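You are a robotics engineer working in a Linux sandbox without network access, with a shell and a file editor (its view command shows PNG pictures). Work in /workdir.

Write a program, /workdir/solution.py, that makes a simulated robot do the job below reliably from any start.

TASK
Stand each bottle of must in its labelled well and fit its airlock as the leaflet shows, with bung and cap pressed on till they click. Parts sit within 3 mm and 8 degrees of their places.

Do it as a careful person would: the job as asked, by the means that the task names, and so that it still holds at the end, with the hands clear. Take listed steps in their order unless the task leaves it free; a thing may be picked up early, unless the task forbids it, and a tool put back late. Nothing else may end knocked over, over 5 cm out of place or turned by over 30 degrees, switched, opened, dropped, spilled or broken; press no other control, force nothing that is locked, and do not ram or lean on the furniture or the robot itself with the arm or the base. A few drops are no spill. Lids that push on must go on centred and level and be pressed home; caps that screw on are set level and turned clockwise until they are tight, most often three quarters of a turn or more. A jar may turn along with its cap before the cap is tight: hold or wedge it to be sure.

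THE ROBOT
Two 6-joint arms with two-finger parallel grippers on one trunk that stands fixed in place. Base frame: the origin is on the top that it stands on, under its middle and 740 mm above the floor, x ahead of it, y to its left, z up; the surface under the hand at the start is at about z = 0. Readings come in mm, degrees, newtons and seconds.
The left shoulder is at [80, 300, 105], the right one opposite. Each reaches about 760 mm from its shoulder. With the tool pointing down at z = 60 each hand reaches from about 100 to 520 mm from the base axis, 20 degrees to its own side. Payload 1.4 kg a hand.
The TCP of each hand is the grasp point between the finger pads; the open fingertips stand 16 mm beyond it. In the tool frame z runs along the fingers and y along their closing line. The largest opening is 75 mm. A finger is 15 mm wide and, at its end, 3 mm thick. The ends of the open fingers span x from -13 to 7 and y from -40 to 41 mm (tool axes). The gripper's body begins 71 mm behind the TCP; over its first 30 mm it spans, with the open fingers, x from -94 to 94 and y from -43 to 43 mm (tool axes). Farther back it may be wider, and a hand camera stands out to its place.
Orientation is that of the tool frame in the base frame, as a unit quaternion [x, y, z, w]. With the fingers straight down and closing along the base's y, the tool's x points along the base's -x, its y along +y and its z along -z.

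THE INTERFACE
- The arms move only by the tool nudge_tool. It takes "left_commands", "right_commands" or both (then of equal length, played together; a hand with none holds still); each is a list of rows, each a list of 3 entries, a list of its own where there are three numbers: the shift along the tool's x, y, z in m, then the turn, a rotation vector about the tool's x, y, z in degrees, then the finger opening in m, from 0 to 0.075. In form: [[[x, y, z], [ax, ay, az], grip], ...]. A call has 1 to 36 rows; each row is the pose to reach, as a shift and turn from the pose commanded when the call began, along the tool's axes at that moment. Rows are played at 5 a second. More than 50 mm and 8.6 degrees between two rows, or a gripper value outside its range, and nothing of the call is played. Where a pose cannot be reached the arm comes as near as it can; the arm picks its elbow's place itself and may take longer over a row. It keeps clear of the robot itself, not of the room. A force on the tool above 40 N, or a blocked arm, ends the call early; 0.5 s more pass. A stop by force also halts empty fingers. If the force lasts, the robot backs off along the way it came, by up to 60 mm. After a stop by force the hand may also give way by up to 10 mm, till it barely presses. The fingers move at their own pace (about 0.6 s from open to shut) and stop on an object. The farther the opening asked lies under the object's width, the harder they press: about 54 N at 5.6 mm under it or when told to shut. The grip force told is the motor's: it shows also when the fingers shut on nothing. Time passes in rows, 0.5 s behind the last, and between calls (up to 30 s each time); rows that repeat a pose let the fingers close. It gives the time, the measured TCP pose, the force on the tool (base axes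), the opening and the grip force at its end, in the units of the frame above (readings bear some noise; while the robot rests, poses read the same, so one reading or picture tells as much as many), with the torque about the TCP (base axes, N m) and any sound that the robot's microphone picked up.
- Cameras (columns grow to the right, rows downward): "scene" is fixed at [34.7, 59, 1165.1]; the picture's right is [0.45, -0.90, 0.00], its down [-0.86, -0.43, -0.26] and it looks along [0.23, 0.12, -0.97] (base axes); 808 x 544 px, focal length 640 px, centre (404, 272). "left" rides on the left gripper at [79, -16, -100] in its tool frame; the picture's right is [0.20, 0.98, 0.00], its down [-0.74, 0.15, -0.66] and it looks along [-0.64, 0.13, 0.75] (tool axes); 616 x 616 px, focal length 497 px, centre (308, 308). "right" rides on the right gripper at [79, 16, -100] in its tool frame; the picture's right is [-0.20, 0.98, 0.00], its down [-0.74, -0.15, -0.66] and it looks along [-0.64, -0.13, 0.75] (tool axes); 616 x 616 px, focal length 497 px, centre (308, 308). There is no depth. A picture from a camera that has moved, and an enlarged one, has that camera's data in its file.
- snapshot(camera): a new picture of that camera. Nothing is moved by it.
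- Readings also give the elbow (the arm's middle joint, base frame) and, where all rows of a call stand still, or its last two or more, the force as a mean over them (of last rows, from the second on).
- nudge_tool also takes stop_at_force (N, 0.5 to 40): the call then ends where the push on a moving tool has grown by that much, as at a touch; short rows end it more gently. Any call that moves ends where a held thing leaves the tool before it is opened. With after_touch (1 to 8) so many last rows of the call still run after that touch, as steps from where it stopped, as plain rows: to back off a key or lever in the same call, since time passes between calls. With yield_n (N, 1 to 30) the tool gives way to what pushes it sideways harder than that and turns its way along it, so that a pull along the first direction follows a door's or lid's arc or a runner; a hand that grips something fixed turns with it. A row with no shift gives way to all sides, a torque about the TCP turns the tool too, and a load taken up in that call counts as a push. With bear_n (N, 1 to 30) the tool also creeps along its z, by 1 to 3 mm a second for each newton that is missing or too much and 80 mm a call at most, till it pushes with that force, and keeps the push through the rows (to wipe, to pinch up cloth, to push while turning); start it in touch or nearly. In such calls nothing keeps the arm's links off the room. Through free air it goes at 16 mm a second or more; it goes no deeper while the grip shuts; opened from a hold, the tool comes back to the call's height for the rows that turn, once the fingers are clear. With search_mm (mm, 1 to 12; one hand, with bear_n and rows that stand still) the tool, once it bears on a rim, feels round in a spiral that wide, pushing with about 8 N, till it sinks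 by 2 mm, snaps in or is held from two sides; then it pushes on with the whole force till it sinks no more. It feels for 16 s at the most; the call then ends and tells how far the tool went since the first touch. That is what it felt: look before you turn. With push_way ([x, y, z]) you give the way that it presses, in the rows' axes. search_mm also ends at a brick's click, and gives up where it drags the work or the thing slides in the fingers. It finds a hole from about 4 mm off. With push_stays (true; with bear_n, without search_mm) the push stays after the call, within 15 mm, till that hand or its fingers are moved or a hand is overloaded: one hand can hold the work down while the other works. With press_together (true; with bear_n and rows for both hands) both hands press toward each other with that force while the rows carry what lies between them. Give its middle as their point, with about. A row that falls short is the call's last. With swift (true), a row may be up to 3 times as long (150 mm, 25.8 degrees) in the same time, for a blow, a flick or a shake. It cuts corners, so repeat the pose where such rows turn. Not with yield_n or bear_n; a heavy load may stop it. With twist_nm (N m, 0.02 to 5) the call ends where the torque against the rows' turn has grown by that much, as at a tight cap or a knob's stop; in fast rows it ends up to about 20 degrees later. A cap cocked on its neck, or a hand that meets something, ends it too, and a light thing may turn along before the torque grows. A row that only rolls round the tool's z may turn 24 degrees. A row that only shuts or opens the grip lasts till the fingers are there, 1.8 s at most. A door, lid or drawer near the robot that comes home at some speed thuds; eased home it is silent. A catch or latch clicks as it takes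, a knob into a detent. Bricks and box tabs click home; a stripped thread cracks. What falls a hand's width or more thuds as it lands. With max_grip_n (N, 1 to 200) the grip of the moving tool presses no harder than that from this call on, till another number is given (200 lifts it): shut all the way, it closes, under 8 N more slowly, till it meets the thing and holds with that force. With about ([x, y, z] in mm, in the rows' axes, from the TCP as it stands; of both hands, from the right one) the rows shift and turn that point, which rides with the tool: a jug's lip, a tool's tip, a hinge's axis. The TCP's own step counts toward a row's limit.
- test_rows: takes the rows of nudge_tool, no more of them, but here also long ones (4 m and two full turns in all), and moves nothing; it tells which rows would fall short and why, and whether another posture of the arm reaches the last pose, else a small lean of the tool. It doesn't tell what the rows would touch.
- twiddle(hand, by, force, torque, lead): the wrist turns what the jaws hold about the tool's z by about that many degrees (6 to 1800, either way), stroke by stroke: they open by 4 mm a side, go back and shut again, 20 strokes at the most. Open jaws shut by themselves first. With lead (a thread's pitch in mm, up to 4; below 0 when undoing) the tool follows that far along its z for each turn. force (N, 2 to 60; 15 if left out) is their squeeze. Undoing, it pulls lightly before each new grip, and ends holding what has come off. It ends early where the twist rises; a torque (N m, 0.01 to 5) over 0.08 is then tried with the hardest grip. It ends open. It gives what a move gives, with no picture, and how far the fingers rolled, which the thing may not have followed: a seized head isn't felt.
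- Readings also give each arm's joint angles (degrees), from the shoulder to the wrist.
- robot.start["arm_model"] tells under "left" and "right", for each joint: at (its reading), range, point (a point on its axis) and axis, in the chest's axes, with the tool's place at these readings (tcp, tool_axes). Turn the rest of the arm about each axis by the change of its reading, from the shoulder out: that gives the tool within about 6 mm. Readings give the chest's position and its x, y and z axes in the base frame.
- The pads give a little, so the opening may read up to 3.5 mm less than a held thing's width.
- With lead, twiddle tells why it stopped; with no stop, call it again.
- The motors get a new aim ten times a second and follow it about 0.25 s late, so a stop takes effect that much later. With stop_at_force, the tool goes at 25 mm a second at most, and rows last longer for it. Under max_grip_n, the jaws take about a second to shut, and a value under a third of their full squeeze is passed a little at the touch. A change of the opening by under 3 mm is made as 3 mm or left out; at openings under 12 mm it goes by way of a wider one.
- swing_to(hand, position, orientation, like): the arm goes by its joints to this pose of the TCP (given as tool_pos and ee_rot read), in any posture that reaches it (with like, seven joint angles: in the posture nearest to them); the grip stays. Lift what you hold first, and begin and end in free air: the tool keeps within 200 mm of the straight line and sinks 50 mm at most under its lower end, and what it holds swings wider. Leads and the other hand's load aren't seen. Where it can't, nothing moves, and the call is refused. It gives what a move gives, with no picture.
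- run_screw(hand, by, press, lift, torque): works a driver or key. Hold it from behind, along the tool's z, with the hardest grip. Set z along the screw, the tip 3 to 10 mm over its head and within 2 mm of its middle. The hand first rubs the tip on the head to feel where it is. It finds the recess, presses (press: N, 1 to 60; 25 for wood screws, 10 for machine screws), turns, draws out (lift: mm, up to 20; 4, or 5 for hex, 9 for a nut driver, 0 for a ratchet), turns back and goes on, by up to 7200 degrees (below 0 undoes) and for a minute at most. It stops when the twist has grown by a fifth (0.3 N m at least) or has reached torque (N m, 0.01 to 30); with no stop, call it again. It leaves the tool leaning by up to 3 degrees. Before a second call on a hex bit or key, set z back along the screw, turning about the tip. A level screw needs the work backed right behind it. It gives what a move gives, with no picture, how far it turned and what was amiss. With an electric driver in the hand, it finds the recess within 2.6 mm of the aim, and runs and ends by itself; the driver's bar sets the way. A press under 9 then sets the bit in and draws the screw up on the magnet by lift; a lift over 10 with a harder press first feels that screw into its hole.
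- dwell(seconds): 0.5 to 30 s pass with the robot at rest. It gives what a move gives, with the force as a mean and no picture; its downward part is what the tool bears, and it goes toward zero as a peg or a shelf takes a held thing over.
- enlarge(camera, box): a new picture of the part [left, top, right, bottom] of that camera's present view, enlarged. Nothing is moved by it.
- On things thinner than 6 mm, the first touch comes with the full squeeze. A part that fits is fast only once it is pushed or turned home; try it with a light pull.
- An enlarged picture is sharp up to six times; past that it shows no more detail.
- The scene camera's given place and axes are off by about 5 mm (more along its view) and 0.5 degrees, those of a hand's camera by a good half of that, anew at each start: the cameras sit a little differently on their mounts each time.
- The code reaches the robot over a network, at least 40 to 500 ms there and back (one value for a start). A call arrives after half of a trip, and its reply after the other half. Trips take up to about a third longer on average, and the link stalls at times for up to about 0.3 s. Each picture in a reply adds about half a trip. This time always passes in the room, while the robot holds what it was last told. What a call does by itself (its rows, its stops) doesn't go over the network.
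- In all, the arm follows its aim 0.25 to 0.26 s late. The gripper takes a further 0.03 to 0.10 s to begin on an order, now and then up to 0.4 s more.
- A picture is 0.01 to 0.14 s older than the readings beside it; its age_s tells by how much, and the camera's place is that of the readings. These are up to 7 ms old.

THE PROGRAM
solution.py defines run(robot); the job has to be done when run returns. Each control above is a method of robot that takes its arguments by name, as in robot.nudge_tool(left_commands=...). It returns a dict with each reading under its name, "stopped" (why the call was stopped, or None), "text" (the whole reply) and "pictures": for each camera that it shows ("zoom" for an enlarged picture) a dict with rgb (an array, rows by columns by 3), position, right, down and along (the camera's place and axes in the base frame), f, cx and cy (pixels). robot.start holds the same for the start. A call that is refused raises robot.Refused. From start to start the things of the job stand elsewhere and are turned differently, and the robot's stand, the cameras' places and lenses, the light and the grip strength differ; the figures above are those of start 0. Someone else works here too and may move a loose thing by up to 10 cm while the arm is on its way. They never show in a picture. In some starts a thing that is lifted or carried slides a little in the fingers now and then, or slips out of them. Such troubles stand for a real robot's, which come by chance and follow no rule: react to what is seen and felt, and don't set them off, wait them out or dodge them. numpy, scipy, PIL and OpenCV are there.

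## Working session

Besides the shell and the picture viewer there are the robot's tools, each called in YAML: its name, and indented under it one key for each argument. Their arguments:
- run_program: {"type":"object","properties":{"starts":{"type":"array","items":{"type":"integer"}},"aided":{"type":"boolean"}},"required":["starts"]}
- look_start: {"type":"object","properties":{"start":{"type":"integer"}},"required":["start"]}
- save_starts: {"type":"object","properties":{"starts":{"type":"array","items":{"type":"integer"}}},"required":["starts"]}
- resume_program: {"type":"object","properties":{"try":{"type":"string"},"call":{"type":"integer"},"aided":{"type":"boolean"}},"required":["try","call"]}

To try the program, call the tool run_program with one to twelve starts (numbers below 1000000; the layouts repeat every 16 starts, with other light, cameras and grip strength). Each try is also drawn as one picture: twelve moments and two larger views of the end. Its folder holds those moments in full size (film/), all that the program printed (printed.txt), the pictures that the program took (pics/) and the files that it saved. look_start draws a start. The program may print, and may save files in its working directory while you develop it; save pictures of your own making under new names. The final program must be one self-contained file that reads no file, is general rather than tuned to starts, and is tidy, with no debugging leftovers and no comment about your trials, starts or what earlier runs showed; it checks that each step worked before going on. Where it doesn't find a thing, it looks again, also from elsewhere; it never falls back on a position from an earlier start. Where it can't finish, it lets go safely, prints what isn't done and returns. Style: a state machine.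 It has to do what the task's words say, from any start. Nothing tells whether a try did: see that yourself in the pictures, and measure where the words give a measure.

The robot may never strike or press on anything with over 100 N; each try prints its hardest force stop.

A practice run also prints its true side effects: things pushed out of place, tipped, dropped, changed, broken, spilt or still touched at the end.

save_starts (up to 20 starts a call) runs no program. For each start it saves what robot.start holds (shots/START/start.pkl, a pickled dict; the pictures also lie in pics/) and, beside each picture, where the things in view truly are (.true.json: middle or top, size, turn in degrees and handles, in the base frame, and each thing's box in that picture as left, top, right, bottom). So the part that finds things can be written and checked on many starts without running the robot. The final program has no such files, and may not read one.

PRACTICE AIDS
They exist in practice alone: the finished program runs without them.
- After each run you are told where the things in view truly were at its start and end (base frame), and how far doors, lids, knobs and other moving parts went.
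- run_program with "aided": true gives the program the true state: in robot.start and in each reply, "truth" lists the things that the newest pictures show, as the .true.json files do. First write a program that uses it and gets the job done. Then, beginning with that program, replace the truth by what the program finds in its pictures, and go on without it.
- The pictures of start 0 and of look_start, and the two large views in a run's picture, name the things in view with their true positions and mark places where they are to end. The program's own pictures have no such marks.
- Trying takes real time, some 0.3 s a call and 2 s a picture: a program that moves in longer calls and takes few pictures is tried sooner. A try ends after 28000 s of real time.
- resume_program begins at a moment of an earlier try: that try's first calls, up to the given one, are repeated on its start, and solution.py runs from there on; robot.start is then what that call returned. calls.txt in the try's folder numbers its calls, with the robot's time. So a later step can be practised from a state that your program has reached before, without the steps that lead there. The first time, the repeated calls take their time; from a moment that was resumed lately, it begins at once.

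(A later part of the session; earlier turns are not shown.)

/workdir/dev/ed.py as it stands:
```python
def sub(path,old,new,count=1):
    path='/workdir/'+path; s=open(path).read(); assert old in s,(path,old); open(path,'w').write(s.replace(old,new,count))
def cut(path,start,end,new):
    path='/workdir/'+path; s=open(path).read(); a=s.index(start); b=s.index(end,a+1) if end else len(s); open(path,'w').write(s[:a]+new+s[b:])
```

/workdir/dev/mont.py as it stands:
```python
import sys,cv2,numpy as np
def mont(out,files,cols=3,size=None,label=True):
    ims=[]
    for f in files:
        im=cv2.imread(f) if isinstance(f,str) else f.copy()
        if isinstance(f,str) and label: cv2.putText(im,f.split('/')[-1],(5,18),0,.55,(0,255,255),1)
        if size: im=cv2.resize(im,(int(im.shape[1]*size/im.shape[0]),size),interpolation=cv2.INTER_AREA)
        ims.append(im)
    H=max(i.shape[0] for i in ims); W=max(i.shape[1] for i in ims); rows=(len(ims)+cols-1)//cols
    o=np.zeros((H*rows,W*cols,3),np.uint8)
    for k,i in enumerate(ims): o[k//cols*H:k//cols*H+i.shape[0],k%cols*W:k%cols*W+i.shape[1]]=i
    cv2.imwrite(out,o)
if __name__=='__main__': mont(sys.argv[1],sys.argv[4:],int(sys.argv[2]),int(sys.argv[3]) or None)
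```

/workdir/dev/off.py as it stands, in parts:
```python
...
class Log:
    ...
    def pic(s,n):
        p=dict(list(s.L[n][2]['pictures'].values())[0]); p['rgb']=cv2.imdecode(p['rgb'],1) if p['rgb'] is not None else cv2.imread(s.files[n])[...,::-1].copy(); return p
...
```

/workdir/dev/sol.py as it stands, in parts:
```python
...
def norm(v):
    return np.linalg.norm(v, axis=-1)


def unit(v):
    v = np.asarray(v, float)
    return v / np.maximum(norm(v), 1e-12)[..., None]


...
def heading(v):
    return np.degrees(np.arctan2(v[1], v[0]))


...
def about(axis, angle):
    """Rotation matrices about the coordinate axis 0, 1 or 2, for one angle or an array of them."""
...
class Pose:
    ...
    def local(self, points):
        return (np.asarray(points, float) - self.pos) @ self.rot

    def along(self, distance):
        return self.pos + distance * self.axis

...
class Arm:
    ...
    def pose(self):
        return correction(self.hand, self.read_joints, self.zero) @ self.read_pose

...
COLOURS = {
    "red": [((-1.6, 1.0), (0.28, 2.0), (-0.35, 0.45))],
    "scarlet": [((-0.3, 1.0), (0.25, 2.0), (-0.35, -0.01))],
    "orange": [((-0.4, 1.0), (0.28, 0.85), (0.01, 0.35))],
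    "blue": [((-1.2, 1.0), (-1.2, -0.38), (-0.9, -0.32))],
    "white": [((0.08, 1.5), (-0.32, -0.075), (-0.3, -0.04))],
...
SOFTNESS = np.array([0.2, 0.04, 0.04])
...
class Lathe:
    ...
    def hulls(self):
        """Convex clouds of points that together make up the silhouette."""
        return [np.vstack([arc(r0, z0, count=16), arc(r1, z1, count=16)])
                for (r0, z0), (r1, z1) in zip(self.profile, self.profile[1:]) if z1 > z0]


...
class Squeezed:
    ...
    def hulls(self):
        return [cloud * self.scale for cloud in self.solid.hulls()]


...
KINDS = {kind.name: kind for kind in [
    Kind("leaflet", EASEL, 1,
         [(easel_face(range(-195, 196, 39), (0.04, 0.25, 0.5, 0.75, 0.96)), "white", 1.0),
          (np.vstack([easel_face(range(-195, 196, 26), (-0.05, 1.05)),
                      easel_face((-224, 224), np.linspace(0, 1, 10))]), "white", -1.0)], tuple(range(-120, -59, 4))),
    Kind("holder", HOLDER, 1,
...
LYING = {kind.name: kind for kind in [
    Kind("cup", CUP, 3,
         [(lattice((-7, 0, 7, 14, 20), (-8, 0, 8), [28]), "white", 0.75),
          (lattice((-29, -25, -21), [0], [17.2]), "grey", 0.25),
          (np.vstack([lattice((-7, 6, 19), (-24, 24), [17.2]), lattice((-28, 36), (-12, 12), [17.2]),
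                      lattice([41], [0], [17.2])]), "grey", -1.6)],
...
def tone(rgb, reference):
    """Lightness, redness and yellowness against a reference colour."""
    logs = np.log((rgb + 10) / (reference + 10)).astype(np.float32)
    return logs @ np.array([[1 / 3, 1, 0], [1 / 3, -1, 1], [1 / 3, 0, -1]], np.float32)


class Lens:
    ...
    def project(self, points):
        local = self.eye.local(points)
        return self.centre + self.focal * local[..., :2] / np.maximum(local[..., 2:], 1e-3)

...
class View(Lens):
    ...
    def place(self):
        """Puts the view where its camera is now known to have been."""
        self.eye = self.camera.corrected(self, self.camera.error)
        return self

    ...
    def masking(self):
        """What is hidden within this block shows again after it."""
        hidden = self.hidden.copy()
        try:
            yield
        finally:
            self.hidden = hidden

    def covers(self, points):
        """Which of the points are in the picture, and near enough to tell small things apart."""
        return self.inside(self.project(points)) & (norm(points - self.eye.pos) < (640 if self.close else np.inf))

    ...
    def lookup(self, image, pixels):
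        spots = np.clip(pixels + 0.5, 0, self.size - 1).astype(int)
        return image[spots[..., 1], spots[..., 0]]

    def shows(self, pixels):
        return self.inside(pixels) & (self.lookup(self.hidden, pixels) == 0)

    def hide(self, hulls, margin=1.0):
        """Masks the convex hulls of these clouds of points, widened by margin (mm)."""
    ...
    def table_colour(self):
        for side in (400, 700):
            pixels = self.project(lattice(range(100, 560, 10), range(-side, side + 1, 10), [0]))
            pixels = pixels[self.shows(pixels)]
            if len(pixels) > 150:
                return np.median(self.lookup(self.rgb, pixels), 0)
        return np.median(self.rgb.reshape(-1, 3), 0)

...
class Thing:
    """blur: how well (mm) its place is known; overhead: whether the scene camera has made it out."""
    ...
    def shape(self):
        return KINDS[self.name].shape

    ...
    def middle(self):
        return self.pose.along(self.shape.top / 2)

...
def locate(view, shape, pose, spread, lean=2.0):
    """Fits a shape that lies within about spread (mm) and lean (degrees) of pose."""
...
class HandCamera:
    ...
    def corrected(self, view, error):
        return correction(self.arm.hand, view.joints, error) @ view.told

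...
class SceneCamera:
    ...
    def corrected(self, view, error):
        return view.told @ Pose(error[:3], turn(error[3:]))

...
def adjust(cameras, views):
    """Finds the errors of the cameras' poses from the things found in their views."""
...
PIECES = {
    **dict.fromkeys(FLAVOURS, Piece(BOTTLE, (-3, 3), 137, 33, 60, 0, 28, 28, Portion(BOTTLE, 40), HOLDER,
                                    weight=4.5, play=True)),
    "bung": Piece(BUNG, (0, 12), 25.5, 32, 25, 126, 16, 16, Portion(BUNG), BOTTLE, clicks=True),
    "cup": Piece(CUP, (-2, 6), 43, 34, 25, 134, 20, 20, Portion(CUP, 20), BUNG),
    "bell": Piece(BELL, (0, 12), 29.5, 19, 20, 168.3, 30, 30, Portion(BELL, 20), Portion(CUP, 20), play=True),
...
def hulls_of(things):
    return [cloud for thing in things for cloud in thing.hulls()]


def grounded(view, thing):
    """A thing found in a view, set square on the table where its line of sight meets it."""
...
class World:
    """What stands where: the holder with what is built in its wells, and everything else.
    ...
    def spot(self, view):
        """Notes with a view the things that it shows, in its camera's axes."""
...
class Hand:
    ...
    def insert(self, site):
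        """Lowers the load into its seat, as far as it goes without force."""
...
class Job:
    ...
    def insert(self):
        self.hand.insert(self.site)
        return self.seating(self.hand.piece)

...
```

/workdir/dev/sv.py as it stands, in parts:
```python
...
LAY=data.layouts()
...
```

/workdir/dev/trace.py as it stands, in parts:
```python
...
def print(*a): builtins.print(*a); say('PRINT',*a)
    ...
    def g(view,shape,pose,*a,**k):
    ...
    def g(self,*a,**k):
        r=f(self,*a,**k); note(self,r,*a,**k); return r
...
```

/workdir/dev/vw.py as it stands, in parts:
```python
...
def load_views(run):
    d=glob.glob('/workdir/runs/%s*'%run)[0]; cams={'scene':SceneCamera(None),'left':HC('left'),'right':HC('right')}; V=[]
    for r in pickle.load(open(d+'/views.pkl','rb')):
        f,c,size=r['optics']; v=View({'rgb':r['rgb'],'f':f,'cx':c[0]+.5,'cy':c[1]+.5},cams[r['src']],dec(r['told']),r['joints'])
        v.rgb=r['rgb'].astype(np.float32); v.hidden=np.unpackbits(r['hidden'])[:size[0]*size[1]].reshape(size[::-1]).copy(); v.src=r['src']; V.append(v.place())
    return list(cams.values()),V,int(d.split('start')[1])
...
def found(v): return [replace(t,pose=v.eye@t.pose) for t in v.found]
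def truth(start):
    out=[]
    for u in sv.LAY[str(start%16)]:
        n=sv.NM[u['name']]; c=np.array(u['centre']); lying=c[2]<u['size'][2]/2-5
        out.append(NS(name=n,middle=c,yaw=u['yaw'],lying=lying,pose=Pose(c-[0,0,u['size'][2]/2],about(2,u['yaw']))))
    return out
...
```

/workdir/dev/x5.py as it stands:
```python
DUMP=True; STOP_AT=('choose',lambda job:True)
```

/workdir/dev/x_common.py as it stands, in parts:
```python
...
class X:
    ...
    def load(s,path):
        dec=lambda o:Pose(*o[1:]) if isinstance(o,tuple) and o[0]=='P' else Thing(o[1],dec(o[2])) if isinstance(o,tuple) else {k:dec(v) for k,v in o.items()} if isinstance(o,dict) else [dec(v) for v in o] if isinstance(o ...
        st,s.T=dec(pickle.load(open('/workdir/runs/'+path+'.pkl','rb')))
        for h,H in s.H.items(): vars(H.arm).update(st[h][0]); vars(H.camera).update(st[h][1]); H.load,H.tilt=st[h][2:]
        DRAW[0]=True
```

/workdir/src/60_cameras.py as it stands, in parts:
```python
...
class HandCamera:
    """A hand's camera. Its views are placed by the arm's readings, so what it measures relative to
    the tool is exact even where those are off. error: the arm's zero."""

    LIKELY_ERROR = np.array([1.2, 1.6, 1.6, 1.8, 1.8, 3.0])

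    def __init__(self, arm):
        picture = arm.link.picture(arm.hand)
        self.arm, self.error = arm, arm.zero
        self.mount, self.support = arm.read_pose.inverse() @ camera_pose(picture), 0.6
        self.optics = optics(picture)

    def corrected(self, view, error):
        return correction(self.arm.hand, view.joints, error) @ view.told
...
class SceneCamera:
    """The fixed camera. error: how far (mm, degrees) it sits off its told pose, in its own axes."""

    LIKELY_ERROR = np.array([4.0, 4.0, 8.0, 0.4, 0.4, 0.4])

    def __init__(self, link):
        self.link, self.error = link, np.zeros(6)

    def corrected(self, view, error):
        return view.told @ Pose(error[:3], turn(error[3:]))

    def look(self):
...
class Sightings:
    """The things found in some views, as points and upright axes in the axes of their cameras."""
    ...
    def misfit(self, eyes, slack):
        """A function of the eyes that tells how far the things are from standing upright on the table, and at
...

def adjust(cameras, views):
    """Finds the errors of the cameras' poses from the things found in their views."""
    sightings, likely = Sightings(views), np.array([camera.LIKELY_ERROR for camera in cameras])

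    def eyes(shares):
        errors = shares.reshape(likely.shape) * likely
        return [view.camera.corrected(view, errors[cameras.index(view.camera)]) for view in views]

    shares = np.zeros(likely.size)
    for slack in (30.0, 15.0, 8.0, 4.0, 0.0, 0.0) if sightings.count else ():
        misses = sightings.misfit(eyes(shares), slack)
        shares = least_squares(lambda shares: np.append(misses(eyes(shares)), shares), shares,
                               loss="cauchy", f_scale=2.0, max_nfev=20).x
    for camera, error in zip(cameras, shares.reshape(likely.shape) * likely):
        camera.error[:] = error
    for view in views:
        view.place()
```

View /workdir/v/a131.png

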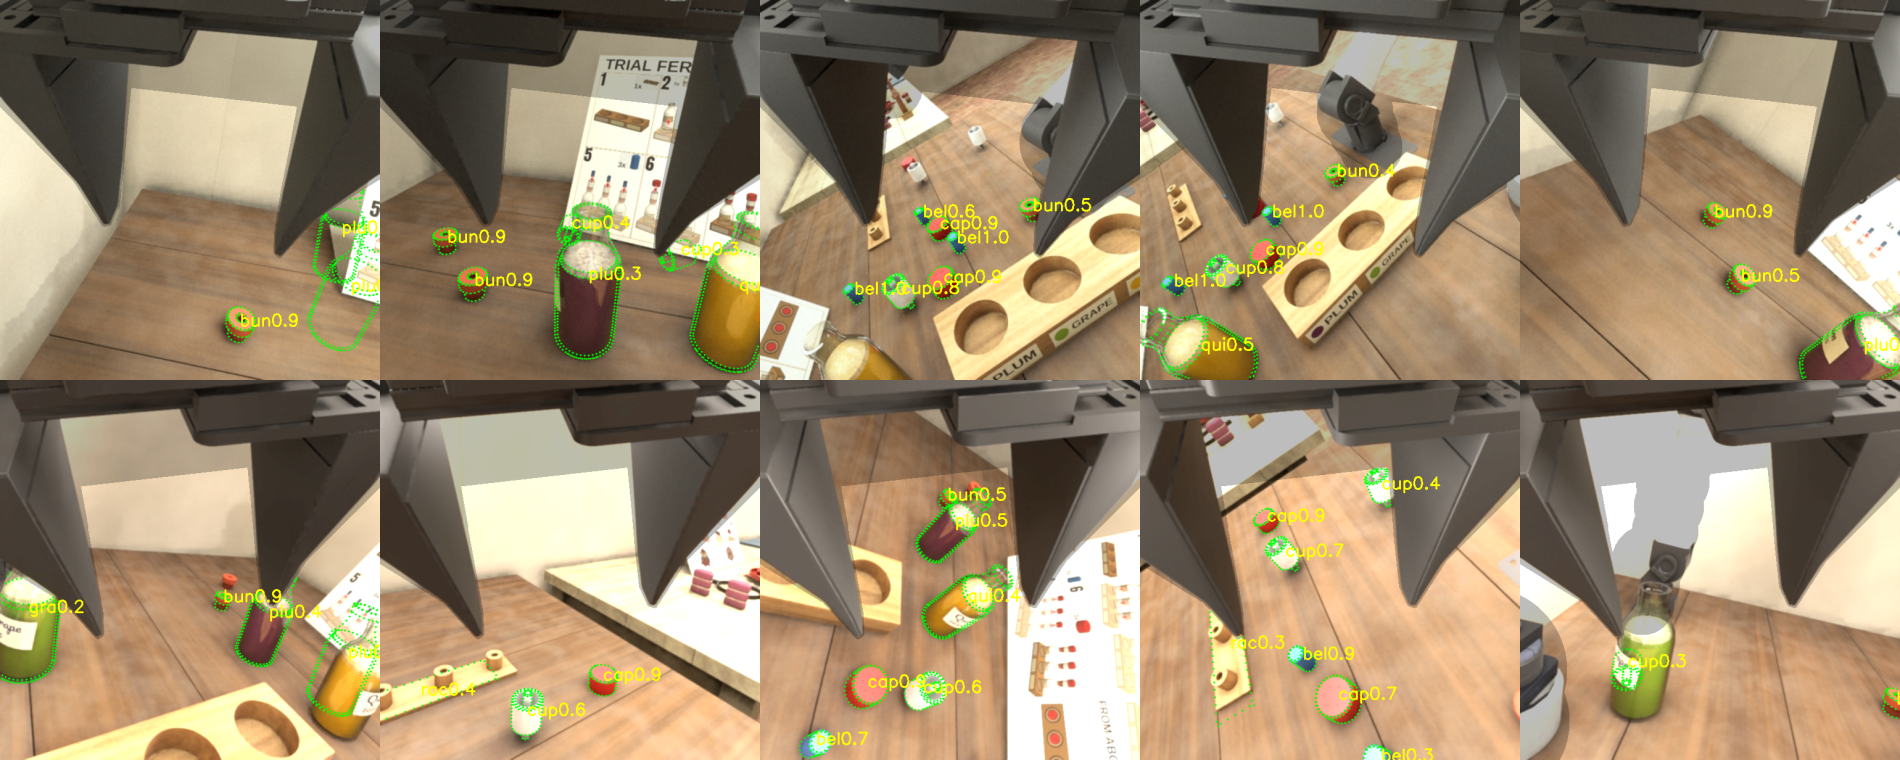

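View /workdir/v/a117.png

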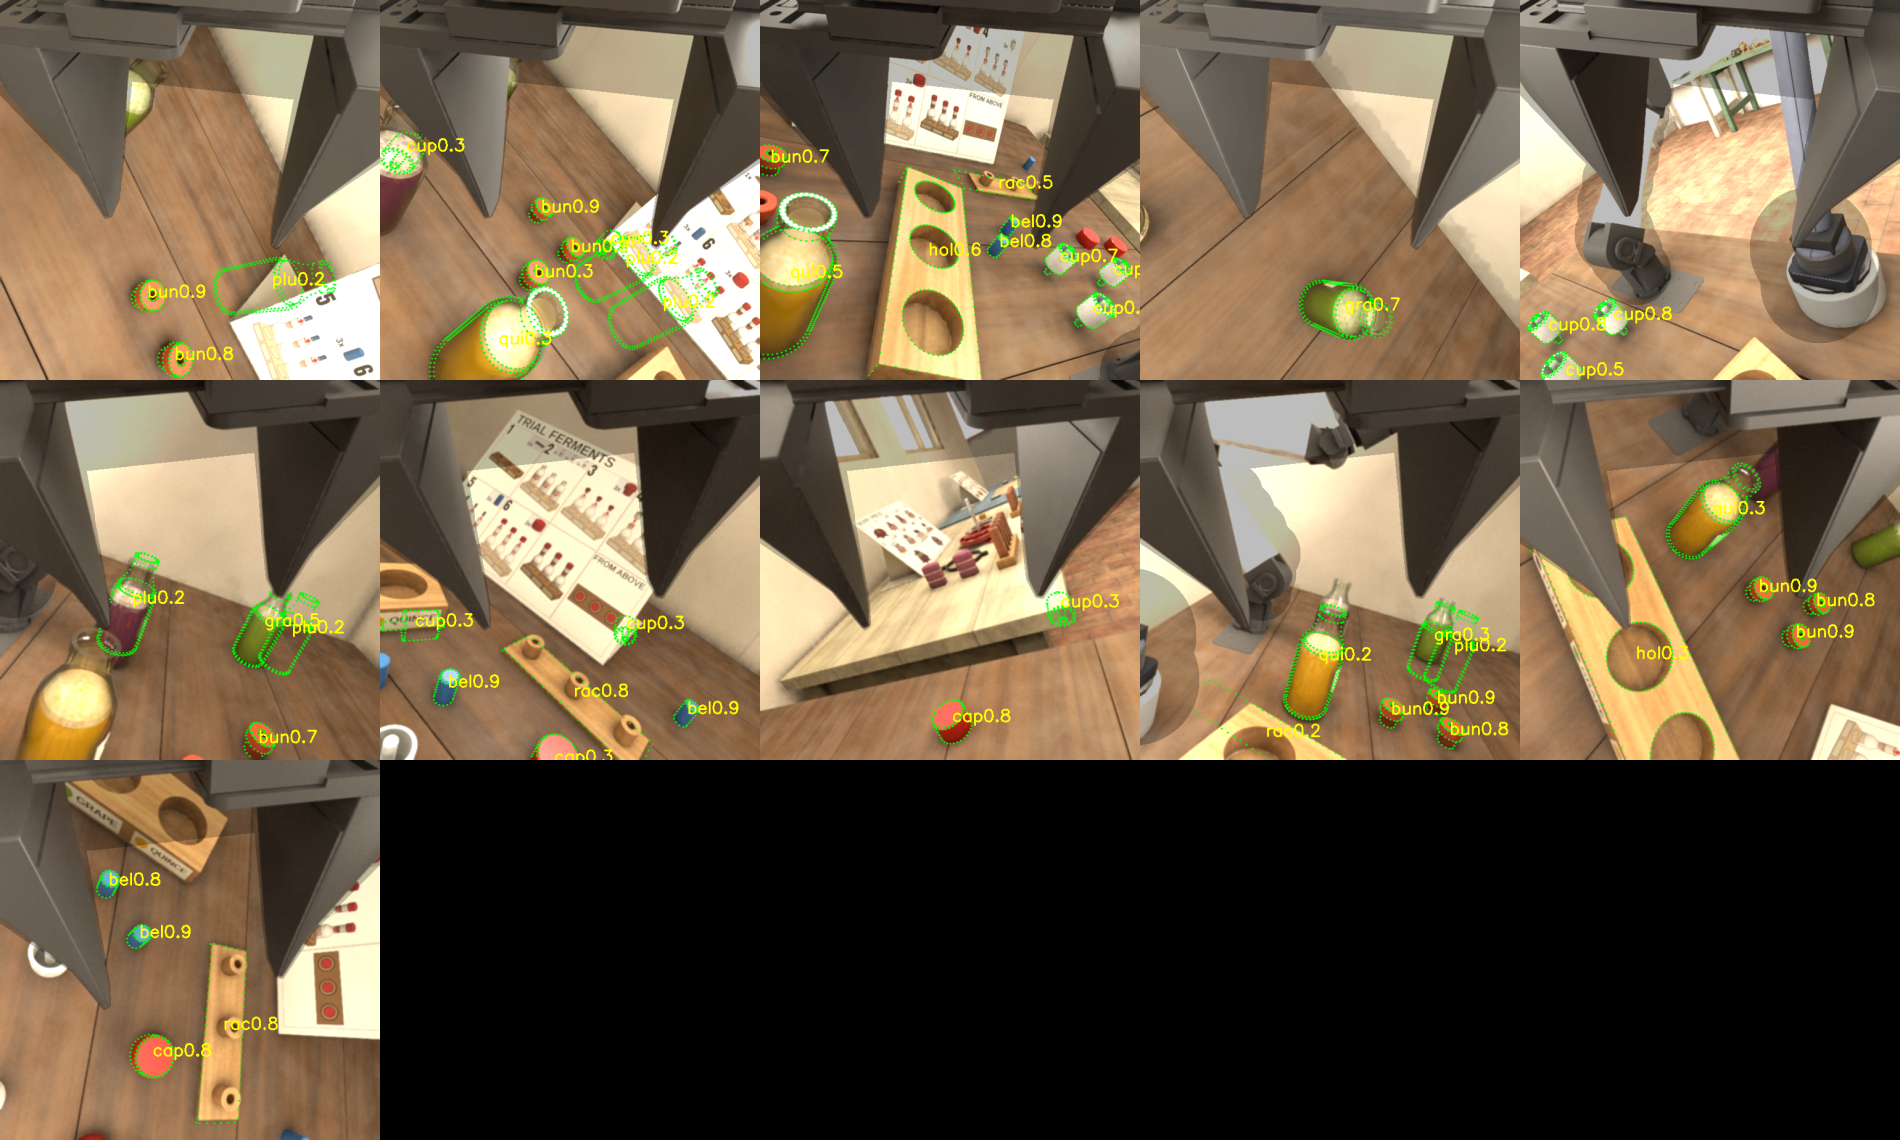

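```bash
cd /workdir && cat > dev/t23.py <<'E'
# collects tones at true places in hand views
from vw import *
import os
def calibrated(run):
    cams,V,st=load_views(run); d=glob.glob('/workdir/runs/%s*'%run)[0]
    if os.path.exists(d+'/err.pkl'):
        for c,e in zip(cams,pickle.load(open(d+'/err.pkl','rb'))): c.error[:]=e
        for v in V: v.place()
    else:
        W=World()
        for _ in range(2):
            for v in V: W.spot(v)
            adjust(cams,V)
        pickle.dump([c.error for c in cams],open(d+'/err.pkl','wb'))
    return cams,V,st
def true_things(st):
    out=[]
    for u in truth(st):
        t=Thing(u.name,u.pose)
        if u.name=='cup' and u.middle[2]<25: t.pose=Pose(u.middle*[1,1,0],about(2,u.yaw))@LYING['cup'].rest
        out.append(t)
    return out
RUNS=[d.split('/')[-2] for d in sorted(glob.glob('/workdir/runs/*/views.pkl'))]
if __name__=='__main__':
  rows=[]
  for run in RUNS:
    cams,V,st=calibrated(run); T=true_things(st)
    for iv,v in enumerate(V):
        tn=tone(v.rgb,v.table_colour())
        for t in T:
            if t.name in('leaflet',) or t.lying: continue
            pts=np.vstack(t.hulls())
            if not v.covers(t.middle[None])[0] and t.name!='holder': continue
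            with v.masking():
                v.hide(hulls_of([o for o in T if o is not t and o.name not in('leaflet','rack') and norm(o.middle-v.eye.pos)<norm(t.middle-v.eye.pos)]),2)
                if v.shows(v.project(pts)).mean()<.4: continue
                r=locate(v,t.shape,t.pose,14,3)
                if r.support<.5 or r.sight<.4: continue
                K=KINDS[t.name]; yaw=heading(r.pose.rot[:,0]) if K.yaws else heading(r.pose.pos-v.eye.pos)
                for points,colour,w in K.probes:
                    if w<0: continue
                    px=v.project(r.pose.pos+points@about(2,yaw).T); px=px[v.shows(px)]
                    if len(px)>2: rows.append((run,iv,v.close,t.name,colour,v.lookup(tn,px),v.lookup(v.rgb,px),v.table_colour(),r.support,(r.pose.along(t.shape.pivot)-t.pose.along(t.shape.pivot))))
    print(run,len(rows),flush=True)
  pickle.dump(rows,open('/workdir/dev/tones.pkl','wb'))
E
export OMP_NUM_THREADS=1 OPENBLAS_NUM_THREADS=1; time python3 dev/t23.py; python3 -c "import matplotlib; print(matplotlib.__version__)"
```

```text
029_start35 146
030_start164 253
031_start131 376
032_start110 496
032_start117 570
032_start129 687
real	4m56.098s
user	4m52.480s
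sys	0m2.201s
Traceback (most recent call last):
  File "<string>", line 1, in <module>
    import matplotlib; print(matplotlib.__version__)
    ^^^^^^^^^^^^^^^^^
ModuleNotFoundError: No module named 'matplotlib'
```

```bash
cd /workdir && cat > dev/t24.py <<'E'
from off import *
rows=pickle.load(open('/workdir/dev/tones.pkl','rb'))
keys=sorted({(r[3],r[4]) for r in rows})
def like(tn,colour):
    return np.clip(np.max([np.min([np.minimum(tn[:,k]-lo,hi-tn[:,k])/SOFTNESS[k] for k,(lo,hi) in enumerate(box)],0) for box in COLOURS[colour]],0)+.5,0,1)
for key in keys:
    for close in (False,True):
        R=[r for r in rows if (r[3],r[4])==key and r[2]==close]
        if not R: continue
        M=np.array([np.median(r[5],0) for r in R]); L=np.array([like(r[5],key[1]).mean() for r in R])
        print('%-7s %-12s %s n%3d like %s'%(*key,'hand ' if close else 'scene',len(R),np.percentile(L,[5,25,50]).round(2)),*['%s'%np.percentile(M[:,k],[2,15,50,85,98]).round(2) for k in range(3)])
for run in sorted({r[0] for r in rows}):
    for close in (False,True):
        E=np.array([r[9] for r in rows if r[0]==run and r[2]==close]); print(run,close,len(E),'median',np.median(E,0).round(1),'xy err',np.percentile(norm(E[:,:2]),[50,90]).round(1),end=' | ')
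    print()
print([ (r[0][-3:],r[1],np.median(r[6],0).round(),r[7].round()) for r in rows if r[3]=='holder' and r[2]])
E
python3 dev/t24.py
```

```text
bell    blue         scene n 23 like [0.96 1.   1.  ] [-0.3  -0.29 -0.22  0.32  0.62] [-0.67 -0.64 -0.6  -0.56 -0.43] [-0.55 -0.54 -0.53 -0.51 -0.42]
bell    blue         hand  n 33 like [0.3  0.59 1.  ] [-0.5  -0.43 -0.3   0.29  0.45] [-0.65 -0.61 -0.55 -0.47 -0.26] [-0.56 -0.53 -0.5  -0.41 -0.19]
bung    orange       scene n 20 like [1. 1. 1.] [-0.06 -0.03  0.21  0.3   0.4 ] [0.39 0.46 0.53 0.55 0.59] [0.07 0.09 0.11 0.14 0.19]
bung    orange       hand  n 66 like [0. 0. 1.] [-0.    0.12  0.2   0.28  0.35] [-0.02  0.12  0.38  0.51  0.55] [-0.05 -0.03  0.07  0.13  0.15]
bung    red          scene n 20 like [0.82 1.   1.  ] [-0.46 -0.44 -0.05  0.28  0.31] [0.49 0.51 0.53 0.54 0.57] [0.09 0.1  0.12 0.16 0.18]
bung    red          hand  n 66 like [0.08 0.47 1.  ] [-0.25 -0.01  0.15  0.24  0.35] [0.02 0.19 0.4  0.54 0.57] [-0.05 -0.02  0.09  0.14  0.16]
cap     red          scene n 26 like [0.93 1.   1.  ] [-0.65 -0.53  0.12  0.26  0.48] [0.35 0.72 0.81 0.86 0.9 ] [-0.17 -0.14 -0.1  -0.02  0.02]
cap     red          hand  n 34 like [0.38 0.74 1.  ] [-0.95 -0.58  0.08  0.24  0.41] [0.05 0.26 0.6  0.89 1.01] [-0.19 -0.16 -0.14  0.03  0.17]
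cap     scarlet      scene n 26 like [0.85 1.   1.  ] [0.11 0.15 0.23 0.36 0.49] [0.33 0.61 0.77 0.82 0.87] [-0.17 -0.16 -0.12 -0.05 -0.03]
cap     scarlet      hand  n 34 like [0.   0.55 1.  ] [0.07 0.09 0.2  0.34 0.47] [-0.09  0.1   0.37  0.5   0.61] [-0.2  -0.18 -0.16 -0.15 -0.14]
cup     grey         scene n 33 like [0.97 1.   1.  ] [0.42 0.48 0.57 0.64 0.78] [-0.24 -0.2  -0.18 -0.17 -0.17] [-0.24 -0.19 -0.16 -0.15 -0.14]
cup     grey         hand  n 35 like [0.88 1.   1.  ] [0.2  0.27 0.41 0.44 0.59] [-0.21 -0.2  -0.17 -0.14 -0.13] [-0.21 -0.18 -0.15 -0.14 -0.13]
cup     white        scene n 33 like [0.9 1.  1. ] [0.54 0.69 0.87 1.03 1.13] [-0.26 -0.24 -0.21 -0.19 -0.17] [-0.28 -0.23 -0.21 -0.19 -0.18]
cup     white        hand  n 35 like [0.82 0.95 1.  ] [0.31 0.43 0.54 0.7  0.8 ] [-0.25 -0.22 -0.2  -0.17 -0.14] [-0.28 -0.26 -0.22 -0.19 -0.16]
grape   grape        scene n  9 like [0.12 0.8  0.93] [-0.63 -0.6  -0.58 -0.26 -0.2 ] [-0.29 -0.28 -0.23 -0.02  0.01] [0.25 0.28 0.53 0.71 0.74]
grape   grape        hand  n 15 like [0.66 0.82 0.89] [-0.57 -0.54 -0.38 -0.3  -0.29] [-0.32 -0.3  -0.26 -0.2  -0.15] [0.23 0.5  0.58 0.61 0.68]
grape   grape foam   scene n  9 like [0.34 0.78 0.9 ] [0.13 0.2  0.26 0.57 0.63] [-0.22 -0.21 -0.2  -0.19 -0.18] [0.03 0.05 0.1  0.11 0.13]
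grape   grape foam   hand  n 14 like [0.   0.27 0.41] [0.1  0.19 0.48 0.53 0.63] [-0.23 -0.23 -0.21 -0.2  -0.18] [-0.04 -0.03  0.03  0.05  0.12]
holder  wood         scene n  6 like [0.75 0.86 0.99] [0.51 0.53 0.57 0.59 0.6 ] [-0.   -0.    0.02  0.02  0.02] [0.13 0.13 0.14 0.15 0.16]
holder  wood         hand  n 17 like [0.   0.01 0.05] [0.31 0.41 0.47 0.56 0.58] [-0.26 -0.2  -0.14 -0.08 -0.06] [-0.14 -0.09  0.05  0.09  0.13]
plum    plum         scene n  8 like [0.02 0.38 0.59] [-0.72 -0.69 -0.58 -0.43 -0.38] [0.06 0.08 0.16 0.22 0.25] [-0.19 -0.19 -0.15  0.07  0.15]
plum    plum         hand  n 18 like [0.22 0.54 0.71] [-0.85 -0.76 -0.68 -0.56 -0.21] [-0.01  0.18  0.22  0.26  0.3 ] [-0.29 -0.22 -0.18 -0.11  0.08]
plum    plum foam    scene n  9 like [0.76 0.92 0.93] [0.1  0.21 0.36 0.47 0.49] [-0.15 -0.14 -0.12 -0.09 -0.09] [-0.08 -0.08 -0.07 -0.06 -0.05]
plum    plum foam    hand  n 18 like [0.39 0.58 0.71] [0.21 0.28 0.46 0.57 0.64] [-0.17 -0.15 -0.14 -0.12 -0.11] [-0.15 -0.13 -0.11 -0.08 -0.04]
quince  quince       scene n 11 like [0.54 0.64 0.74] [-0.58 -0.55 -0.46 -0.1  -0.01] [0.05 0.05 0.06 0.09 0.11] [0.29 0.37 0.55 0.92 1.11]
quince  quince       hand  n 19 like [0.71 0.81 0.9 ] [-0.72 -0.62 -0.41 -0.28 -0.09] [0.05 0.06 0.09 0.12 0.13] [0.45 0.65 0.86 0.92 1.04]
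quince  quince foam  scene n 11 like [0.38 0.43 0.51] [0.21 0.27 0.36 0.53 0.56] [-0.11 -0.1  -0.08 -0.07 -0.07] [0.07 0.07 0.09 0.14 0.17]
quince  quince foam  hand  n 19 like [0.   0.22 0.39] [0.29 0.33 0.48 0.66 0.75] [-0.19 -0.14 -0.12 -0.1  -0.08] [-0.01  0.02  0.07  0.08  0.11]
rack    wood         scene n 11 like [0.79 0.82 0.86] [0.35 0.36 0.48 0.51 0.54] [0.01 0.01 0.02 0.04 0.05] [0.11 0.14 0.18 0.18 0.18]
rack    wood         hand  n  9 like [0.2  0.38 0.56] [0.26 0.3  0.38 0.44 0.46] [-0.11 -0.08 -0.02  0.02  0.02] [0.1  0.1  0.11 0.16 0.17]
029_start35 False 54 median [ 0.3  5.4 -2. ] xy err [ 5.6 10.9] | 029_start35 True 92 median [-4.4  3.   0. ] xy err [6.1 9.8] | 
030_start164 False 44 median [ 4.6 12.1 -4. ] xy err [12.9 16.7] | 030_start164 True 63 median [ 3.2  7.3 -0.8] xy err [ 7.9 14.3] | 
031_start131 False 48 median [1.  7.3 0.8] xy err [7.5 9. ] | 031_start131 True 75 median [-2.1  3.4  0.7] xy err [3.9 9.4] | 
032_start110 False 46 median [-12.7  -4.    4.4] xy err [13.  20.4] | 032_start110 True 74 median [-10.   -4.8   1. ] xy err [10.7 22.2] | 
032_start117 False 18 median [25.4  3.9 -0.7] xy err [25.7 27.2] | 032_start117 True 56 median [15.2  9.1 -1.6] xy err [18.5 24.5] | 
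032_start129 False 45 median [ 7.3  1.9 -5.4] xy err [ 9.7 13.6] | 032_start129 True 72 median [ 3.6  5.  -1.7] xy err [ 8.6 13.1] | 
[('t35', 3, array([255., 255., 222.], dtype=float32), array([193., 154., 120.], dtype=float32)), ('t35', 6, array([255., 254., 233.], dtype=float32), array([203., 163., 127.], dtype=float32)), ('t35', 7, array([254., 241., 180.], dtype=float32), array([162., 127.,  97.], dtype=float32)), ('t35', 10, array([254., 254., 210.], dtype=float32), array([221., 179., 138.], dtype=float32)), ('t35', 14, array([254., 242., 178.], dtype=float32), array([169., 136., 104.], dtype=float32)), ('164', 3, array([254., 216., 141.], dtype=float32), array([172., 127.,  91.], dtype=float32)), ('164', 4, array([254., 252., 166.], dtype=float32), array([194., 142., 102.], dtype=float32)), ('164', 7, array([238., 198., 128.], dtype=float32), array([129., 100.,  72.], dtype=float32)), ('164', 8, array([228., 192., 127.], dtype=float32), array([126.,  98.,  69.], dtype=float32)), ('131', 4, array([216., 203., 148.], dtype=float32), array([143., 115.,  88.], dtype=float32)), ('131', 5, array([221., 209., 152.], dtype=float32), array([148., 121.,  92.], dtype=float32)), ('110', 3, array([254., 239., 183.], dtype=float32), array([173., 141., 108.], dtype=float32)), ('110', 8, array([254., 249., 226.], dtype=float32), array([207., 169., 133.], dtype=float32)), ('110', 13, array([252., 223., 158.], dtype=float32), array([147., 120.,  92.], dtype=float32)), ('129', 5, array([233., 220., 169.], dtype=float32), array([150., 121.,  95.], dtype=float32)), ('129', 8, array([254., 220., 149.], dtype=float32), array([144., 112.,  86.], dtype=float32)), ('129', 9, array([254., 217., 149.], dtype=float32), array([145., 112.,  86.], dtype=float32))]
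```

```bash
cd /workdir && cat > dev/t25.py <<'E'
from off import *
import sv
for k in (5,14,1,3,4): print(k,[(u['name'][:8],np.round(u['centre'])[:2]) for u in sv.LAY[str(k)]][:3])
L=Log('021')
for n,(c,k,r) in L.L.items():
    if c in('snapshot','enlarge') and n<130:
        p=L.pic(n); g=p['rgb'].astype(float); y=g.mean(2)
        print(n,k['camera'],k.get('box'),'mean %.0f med %.0f p90 %.0f p99 %.0f lin %.3f'%(y.mean(),np.median(y),np.percentile(y,90),np.percentile(y,99),((y/255)**2.2).mean()),np.percentile(g.reshape(-1,3),99.9,axis=0))
E
python3 dev/t25.py | cut -c1-150
```

```text
5 [('bottle h', array([256., -52.])), ('plum mus', array([207., 289.])), ('airlock ', array([ 236., -277.]))]
14 [('bottle h', array([ 310., -200.])), ('plum mus', array([ 154., -209.])), ('airlock ', array([ 580., -492.]))]
1 [('bottle h', array([299.,  87.])), ('plum mus', array([414., 304.])), ('airlock ', array([505., -76.]))]
3 [('bottle h', array([ 210., -116.])), ('plum mus', array([419.,  28.])), ('airlock ', array([ 294., -285.]))]
4 [('bottle h', array([297., -27.])), ('plum mus', array([232., 211.])), ('airlock ', array([ 478., -113.]))]
1 left None mean 89 med 84 p90 125 p99 223 lin 0.123 [251. 236. 217.]
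2 right None mean 73 med 74 p90 118 p99 138 lin 0.077 [200. 157. 117.]
3 scene None mean 121 med 113 p90 183 p99 255 lin 0.232 [255. 255. 255.]
4 scene [0, 0, 440, 296] mean 121 med 122 p90 185 p99 255 lin 0.243 [255. 255. 255.]
5 scene [0, 247, 440, 544] mean 119 med 102 p90 187 p99 229 lin 0.223 [255. 255. 255.]
6 scene [367, 0, 808, 296] mean 122 med 125 p90 186 p99 255 lin 0.239 [255. 255. 255.]
7 scene [367, 247, 808, 544] mean 118 med 108 p90 193 p99 255 lin 0.218 [255. 255. 255.]
8 left None mean 102 med 96 p90 142 p99 247 lin 0.163 [255. 255. 245.]
10 left None mean 129 med 141 p90 229 p99 241 lin 0.298 [255. 254. 237.]
12 right None mean 84 med 85 p90 133 p99 156 lin 0.102 [225. 177. 132.]
14 right None mean 116 med 133 p90 164 p99 218 lin 0.219 [222. 221. 218.]
16 scene None mean 120 med 111 p90 182 p99 254 lin 0.229 [255. 255. 255.]
17 scene [0, 0, 440, 296] mean 117 med 119 p90 183 p99 195 lin 0.215 [235. 212. 193.]
18 scene [0, 247, 440, 544] mean 125 med 106 p90 190 p99 255 lin 0.249 [255. 255. 255.]
19 scene [367, 0, 808, 296] mean 120 med 113 p90 182 p99 198 lin 0.225 [254. 223. 209.]
20 scene [367, 247, 808, 544] mean 117 med 107 p90 186 p99 255 lin 0.213 [255. 255. 255.]
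25 scene None mean 113 med 104 p90 177 p99 248 lin 0.201 [255. 255. 255.]
26 scene [0, 0, 440, 296] mean 111 med 105 p90 182 p99 195 lin 0.196 [237. 212. 193.]
27 scene [0, 247, 440, 544] mean 111 med 94 p90 187 p99 254 lin 0.198 [255. 255. 255.]
28 scene [367, 0, 808, 296] mean 120 med 112 p90 182 p99 199 lin 0.225 [255. 223. 209.]
29 scene [367, 247, 808, 544] mean 109 med 105 p90 163 p99 254 lin 0.180 [255. 255. 255.]
30 scene None mean 113 med 104 p90 177 p99 249 lin 0.202 [255. 255. 255.]
31 scene [0, 0, 440, 296] mean 111 med 104 p90 182 p99 195 lin 0.196 [237. 212. 193.]
32 scene [0, 247, 440, 544] mean 111 med 94 p90 187 p99 254 lin 0.198 [255. 255. 255.]
33 scene [367, 0, 808, 296] mean 120 med 113 p90 182 p99 199 lin 0.225 [255. 223. 209.]
34 scene [367, 247, 808, 544] mean 109 med 105 p90 163 p99 254 lin 0.180 [255. 255. 255.]
38 right None mean 92 med 82 p90 165 p99 185 lin 0.145 [215. 207. 204.]
40 scene None mean 120 med 111 p90 182 p99 254 lin 0.229 [255. 255. 255.]
41 scene [0, 0, 440, 296] mean 117 med 119 p90 183 p99 195 lin 0.215 [235. 212. 193.]
42 scene [0, 247, 440, 544] mean 125 med 106 p90 190 p99 255 lin 0.249 [255. 255. 255.]
43 scene [367, 0, 808, 296] mean 120 med 113 p90 182 p99 198 lin 0.225 [254. 223. 209.]
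44 scene [367, 247, 808, 544] mean 117 med 107 p90 185 p99 255 lin 0.213 [255. 255. 255.]
46 left [186, 0, 468, 282] mean 120 med 134 p90 173 p99 183 lin 0.228 [205. 189. 165.]
51 left [176, 0, 473, 297] mean 105 med 106 p90 159 p99 173 lin 0.174 [194. 179. 157.]
56 left [144, 0, 508, 364] mean 108 med 107 p90 167 p99 186 lin 0.188 [208. 192. 169.]
60 left [146, 0, 503, 357] mean 108 med 116 p90 158 p99 173 lin 0.181 [194. 178. 156.]
64 right [153, 0, 615, 462] mean 79 med 69 p90 144 p99 156 lin 0.104 [208. 198. 183.]
69 right [182, 0, 615, 433] mean 76 med 66 p90 139 p99 152 lin 0.096 [204. 197. 182.]
73 right [186, 0, 615, 429] mean 84 med 73 p90 152 p99 166 lin 0.118 [225. 219. 202.]
75 right [184, 0, 615, 431] mean 76 med 66 p90 140 p99 153 lin 0.097 [205. 197. 182.]
77 right [181, 0, 615, 434] mean 68 med 59 p90 127 p99 145 lin 0.078 [195.   189.55 176.  ]
83 right [185, 0, 615, 430] mean 68 med 60 p90 127 p99 146 lin 0.079 [196.   190.   175.55]
89 right [184, 0, 615, 431] mean 71 med 62 p90 132 p99 151 lin 0.086 [204. 198. 184.]
94 right [183, 0, 615, 432] mean 78 med 68 p90 145 p99 157 lin 0.104 [211. 204. 189.]
97 scene None mean 120 med 108 p90 184 p99 255 lin 0.227 [255. 255. 255.]
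98 scene [0, 0, 440, 296] mean 117 med 119 p90 184 p99 196 lin 0.217 [231. 215. 196.]
99 scene [0, 247, 440, 544] mean 124 med 100 p90 195 p99 255 lin 0.248 [255. 255. 255.]
100 scene [367, 0, 808, 296] mean 119 med 110 p90 179 p99 198 lin 0.221 [255. 254. 247.]
101 scene [367, 247, 808, 544] mean 116 med 104 p90 188 p99 255 lin 0.212 [255. 255. 255.]
103 left [191, 0, 468, 277] mean 74 med 67 p90 115 p99 157 lin 0.077 [188. 180. 138.]
107 left [176, 0, 471, 295] mean 66 med 59 p90 113 p99 141 lin 0.062 [179. 163. 136.]
111 left [144, 0, 505, 361] mean 73 med 64 p90 118 p99 148 lin 0.076 [186. 169. 142.]
114 left [147, 0, 508, 361] mean 75 med 66 p90 121 p99 152 lin 0.081 [191. 173. 146.]
118 left [152, 0, 506, 354] mean 75 med 65 p90 120 p99 148 lin 0.084 [190. 173. 146.]
122 right None mean 111 med 101 p90 184 p99 233 lin 0.213 [240. 236. 232.]
125 right None mean 108 med 98 p90 181 p99 227 lin 0.200 [234. 230. 226.]
129 right [17, 0, 571, 554] mean 82 med 72 p90 137 p99 164 lin 0.110 [206. 205. 205.]
```

```bash
cd /workdir && cat > dev/t26.py <<'E'
# calibration against truth
from t23 import *
def cached(run):
    cams,V,st=calibrated(run); d=glob.glob('/workdir/runs/%s*'%run)[0]
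    if os.path.exists(d+'/found.pkl'):
        for v,f in zip(V,pickle.load(open(d+'/found.pkl','rb'))): v.found=[Thing(n,Pose(p,r),q) for n,p,r,q in f]
    else:
        W=World()
        for v in V: W.spot(v)
        pickle.dump([[(t.name,t.pose.pos,t.pose.rot,t.quality) for t in v.found] for v in V],open(d+'/found.pkl','wb'))
    return cams,V,st
def errors(V,T):
    out=[]
    for iv,v in enumerate(V):
        for t in v.found:
            if t.quality>.4 and t.name in PIECES:
                g=grounded(v,t); c=[u for u in T if u.name==t.name]
                if not c: continue
                u=min(c,key=lambda u:norm(u.middle-g.middle))
                if norm(u.middle-g.middle)<45 and not u.lying: out.append((iv,v.src,t,u,(g.middle-u.middle)[:2]))
    return out
def report(V,T):
    E=errors(V,T); s=''
    for src in ('scene','left','right'):
        e=np.array([x[4] for x in E if x[1]==src]); s+=' %s n%d mean %s sd %s'%(src[0],len(e),e.mean(0).round(0),e.std(0).round(1))
    return s
if __name__=='__main__':
  for run in RUNS:
    cams,V,st=cached(run); T=true_things(st); print(run,report(V,T)); E=errors(V,T)
    likely=np.array([c.LIKELY_ERROR for c in cams])
    def res(x):
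        e=x.reshape(3,6)*likely; r=[]
        eyes=[v.camera.corrected(v,e[cams.index(v.camera)]) for v in V]
        for iv,src,t,u,_ in E:
            a=t.pose.along(t.shape.pivot); b=eyes[iv].local(u.pose.along(t.shape.pivot)); r.append((unit(a)-unit(b))*norm(b)/2)
            r.append([(norm(a)-norm(b))/(norm(b)*.03 if src!='scene' else 999)])
        return np.concatenate(r+[x])
    x=least_squares(res,np.zeros(18),loss='soft_l1').x
    print('   was  ',*[c.error.round(1) for c in cams])
    for c,e in zip(cams,x.reshape(3,6)*likely): c.error[:]=e
    for v in V: v.place()
    print('   truth',*[c.error.round(1) for c in cams]); print('        ',report(V,T))
E
export OMP_NUM_THREADS=1 OPENBLAS_NUM_THREADS=1; time python3 dev/t26.py
```

```text
029_start35  s n24 mean [-2.  3.] sd [3.9 3.7] l n14 mean [-5.  3.] sd [3.1 2.5] r n16 mean [-3.  4.] sd [3.6 2.9]
   was   [ 0.2 -1.5  1.6  0.5 -0.4 -0.4] [-0.3  0.8 -0.3  3.1  1.4  2.4] [ 0.9  0.3 -0.5  1.  -1.  -1.9]
   truth [-2.   0.3  3.8  0.5 -0.3  0.2] [-0.3  1.8 -0.9  2.6  1.6  2.3] [ 0.1  1.  -1.2  1.1 -1.2 -2.1]
          s n24 mean [1. 1.] sd [2.9 3.4] l n14 mean [-1. -0.] sd [2.7 3.2] r n16 mean [-1.  1.] sd [2.2 3. ]
030_start164  s n23 mean [3. 9.] sd [2.9 2.5] l n10 mean [2. 4.] sd [4.3 3.1] r n14 mean [ 3. 10.] sd [1.5 3.8]
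   was   [-1.7 -3.7  4.8  0.3 -0.  -0.5] [-2.9  0.9 -0.7  0.7 -3.2 -2.1] [-0.3 -1.3  0.5 -1.7 -3.   6.5]
   truth [-1.1 -0.2 -9.2  0.2  0.1 -0.1] [-2.   0.3 -0.   0.2 -3.  -1.7] [-0.9 -0.8 -0.8  0.1 -2.8  5.8]
          s n23 mean [0. 0.] sd [0.5 0.3] l n10 mean [-1. -1.] sd [3. 2.] r n14 mean [1. 2.] sd [2.1 5.7]
031_start131  s n19 mean [3. 8.] sd [1.4 3. ] l n17 mean [-3.  2.] sd [3. 4.] r n15 mean [-1.  4.] sd [3.2 3.3]
   was   [-1.1  2.  -3.4 -0.1 -0.2  0. ] [-1.1  0.1  0.   3.1  0.8  1.1] [ 0.1 -0.   0.2  0.3 -1.7 -3.1]
   truth [-2.   3.5 -2.4 -0.2 -0.   0.1] [-0.7  1.5 -0.6  2.6  1.3  0.8] [-0.5  0.6 -0.4  0.5 -1.7 -3.1]
          s n19 mean [1. 0.] sd [0.7 2.5] l n17 mean [-1.  0.] sd [2.5 3.5] r n15 mean [-1.  0.] sd [2.  2.2]
032_start110  s n20 mean [-11.  -5.] sd [4.1 6.1] l n5 mean [-8. -4.] sd [0.5 1.1] r n13 mean [-14.  -7.] sd [3.3 8.3]
   was   [ -1.8   3.  -23.5  -0.3   0.2   0.7] [-0.1  0.1  0.3  2.4 -0.6  3.3] [-1.3 -0.9  1.6  3.4 -1.  -3.6]
   truth [-2.2  0.6  0.  -0.1 -0.4 -0.1] [-1.1  0.4  0.6  1.3 -0.8  2.9] [ 0.5  0.7  1.9  1.5 -0.3 -3.8]
          s n20 mean [ 0. -0.] sd [0.3 0.2] l n5 mean [-1. -0.] sd [1.1 2.1] r n13 mean [-11.  -1.] sd [4.9 8.5]
032_start117  s n19 mean [26.  5.] sd [6.1 2.4] l n14 mean [18.  7.] sd [7.2 5.6] r n15 mean [19.  9.] sd [8.3 3.7]
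   was   [-2.3 -4.9  7.1  0.  -0.7 -0.7] [-0.3  0.3 -0.8 -2.3  2.3 -0.8] [ 0.9  1.5 -2.4 -5.2 -0.9 -2.9]
   truth [ 0.4 -0.9  2.8 -0.1  0.1  0.2] [ 2.1 -0.7  0.4 -2.6  2.5 -0.6] [ 0.8 -1.4 -1.7 -2.6 -1.1 -4.5]
          s n19 mean [ 0. -0.] sd [1.1 0.4] l n14 mean [ 1. -1.] sd [2.9 2.5] r n14 mean [5. 0.] sd [5.5 7.4]
032_start129  s n21 mean [6. 4.] sd [5.1 4.4] l n15 mean [2. 0.] sd [7.2 5.8] r n15 mean [3. 6.] sd [6.6 2.9]
   was   [-0.1 -2.2 -4.8  0.1  0.  -1.6] [-1.8 -0.4  1.   0.4 -1.4  2.6] [ 1.2  0.9 -1.6 -2.   0.6  2.5]
   truth [ 0.4  0.1 -7.9  0.2  0.2  0. ] [-0.7  0.5  0.1  0.9 -1.   2.1] [ 0.2 -0.2 -1.1 -1.4  0.2  2.2]
          s n21 mean [ 0. -0.] sd [0.4 0.3] l n15 mean [-1. -2.] sd [4.7 3.2] r n15 mean [2. 1.] sd [3.9 4.8]
real	2m3.090s
user	1m59.726s
sys	0m1.201s
```

```bash
cd /workdir && cat > /tmp/e3.py <<'E'
import sys; sys.path.insert(0,'/workdir/dev')
from ed import *
cut('src/60_cameras.py','def adjust(cameras, views):',None,'''def adjust(cameras, views):
    """Finds the errors of the cameras' poses from the things found in their views. Each view of a hand
    lies a little off besides, as its arm bends."""
    sightings, close = Sightings(views), [view for view in views if view.close]
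    likely = np.array([camera.LIKELY_ERROR for camera in cameras] + [HandCamera.LIKELY_BEND] * len(close))

    def eyes(shares):
        errors = dict(zip(cameras + close, shares.reshape(likely.shape) * likely))
        return [view.camera.corrected(view, errors[view.camera] + errors.get(view, 0.0)) for view in views]

    def softened(misses):
        return np.sign(misses) * 2 * np.sqrt(np.log1p(np.square(misses / 2)))

    shares = np.zeros(likely.size)
    for slack in (30.0, 15.0, 7.0, 3.0, 0.0) if sightings.count else ():
        misses = sightings.misfit(eyes(shares), slack)
        shares = least_squares(lambda shares: np.append(softened(misses(eyes(shares))), shares), shares, max_nfev=6).x
    for camera, error in zip(cameras, shares.reshape(likely.shape) * likely):
        camera.error[:] = error
    for view, eye in zip(views, eyes(shares)):
        view.eye = eye


''')
sub('src/60_cameras.py','''    LIKELY_ERROR = np.array([1.2, 1.6, 1.6, 1.8, 1.8, 3.0])
''','''    LIKELY_ERROR = np.array([1.2, 1.2, 1.2, 1.8, 1.8, 3.0])
    LIKELY_BEND = np.array([0.3, 0.3, 0.3, 0.5, 0.4, 0.4])
''')
sub('src/60_cameras.py','[4.0, 4.0, 8.0, 0.4, 0.4, 0.4]','[2.5, 2.5, 6.0, 0.27, 0.27, 0.27]')
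E
python3 /tmp/e3.py; python3 dev/build.py devlog.py trace.py x5.py
cat > dev/t27.py <<'E'
from t26 import *
import time
for run in RUNS:
    cams,V,st=cached(run); T=true_things(st); t=time.time()
    adjust(cams,V); print(run,report(V,T),'%.0fs'%(time.time()-t)); print('     ',*[c.error.round(1) for c in cams])
E
export OMP_NUM_THREADS=1 OPENBLAS_NUM_THREADS=1; python3 dev/t27.py
```

```text
029_start35  s n24 mean [-3.  1.] sd [3.2 3.4] l n14 mean [-4.  4.] sd [1.5 1.3] r n16 mean [-3.  3.] sd [3.4 2. ] 3s
      [-0.6 -1.   1.6  0.5 -0.4 -0.2] [-0.6  0.5  0.2  2.5  1.4  1.8] [ 0.4 -0.2 -0.2  0.8 -1.4 -2.3]
030_start164  s n23 mean [3. 5.] sd [0.7 0.9] l n10 mean [3. 1.] sd [1.1 2.9] r n14 mean [3. 3.] sd [1.  2.1] 2s
      [ 0.  -1.4 -0.6  0.3  0.  -0.1] [-1.3  0.3 -0.1  0.  -2.3 -0.6] [-0.5 -1.1 -0.2 -0.7 -2.5  6.5]
031_start131  s n19 mean [ 4. 11.] sd [1.5 3.1] l n17 mean [-3.  1.] sd [2.  2.9] r n15 mean [-2.  2.] sd [3.3 2.5] 2s
      [-1.   1.2 -1.5 -0.1 -0.2  0.1] [-0.5  0.   0.5  2.5  1.2  1.7] [ 0.1 -0.2  0.3  0.4 -1.5 -2.9]
032_start110  s n20 mean [-13.  -4.] sd [1.9 2.2] l n5 mean [-12.  -4.] sd [0.8 0.5] r n13 mean [-14.  -5.] sd [2.  3.1] 4s
      [ 0.1  1.9 -8.9 -0.4  0.1  0.2] [ 0.2 -0.4  1.1  2.2 -0.5  3. ] [-0.7  0.1  1.   3.6 -0.8 -3.4]
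032_start117  s n19 mean [25.  3.] sd [4.5 1.7] l n14 mean [20.  4.] sd [4.1 4.5] r n15 mean [21.  6.] sd [6. 4.] 3s
      [-2.4 -2.1  8.7  0.3 -0.6 -0.3] [-0.3  0.3 -0.9 -2.4  1.9 -1.3] [ 1.9  0.1 -0.7 -5.9  0.5 -1.4]
032_start129  s n21 mean [ 7. -1.] sd [1.3 1.2] l n15 mean [ 6. -1.] sd [2.2 1.8] r n15 mean [ 6. -1.] sd [2.4 1.5] 2s
      [ 0.5 -1.4 -5.4  0.4  0.1 -0.4] [-1.5  0.3  0.4  0.2 -1.4  1.8] [ 0.2 -0.7 -0.2 -2.3  0.7  2.3]
```

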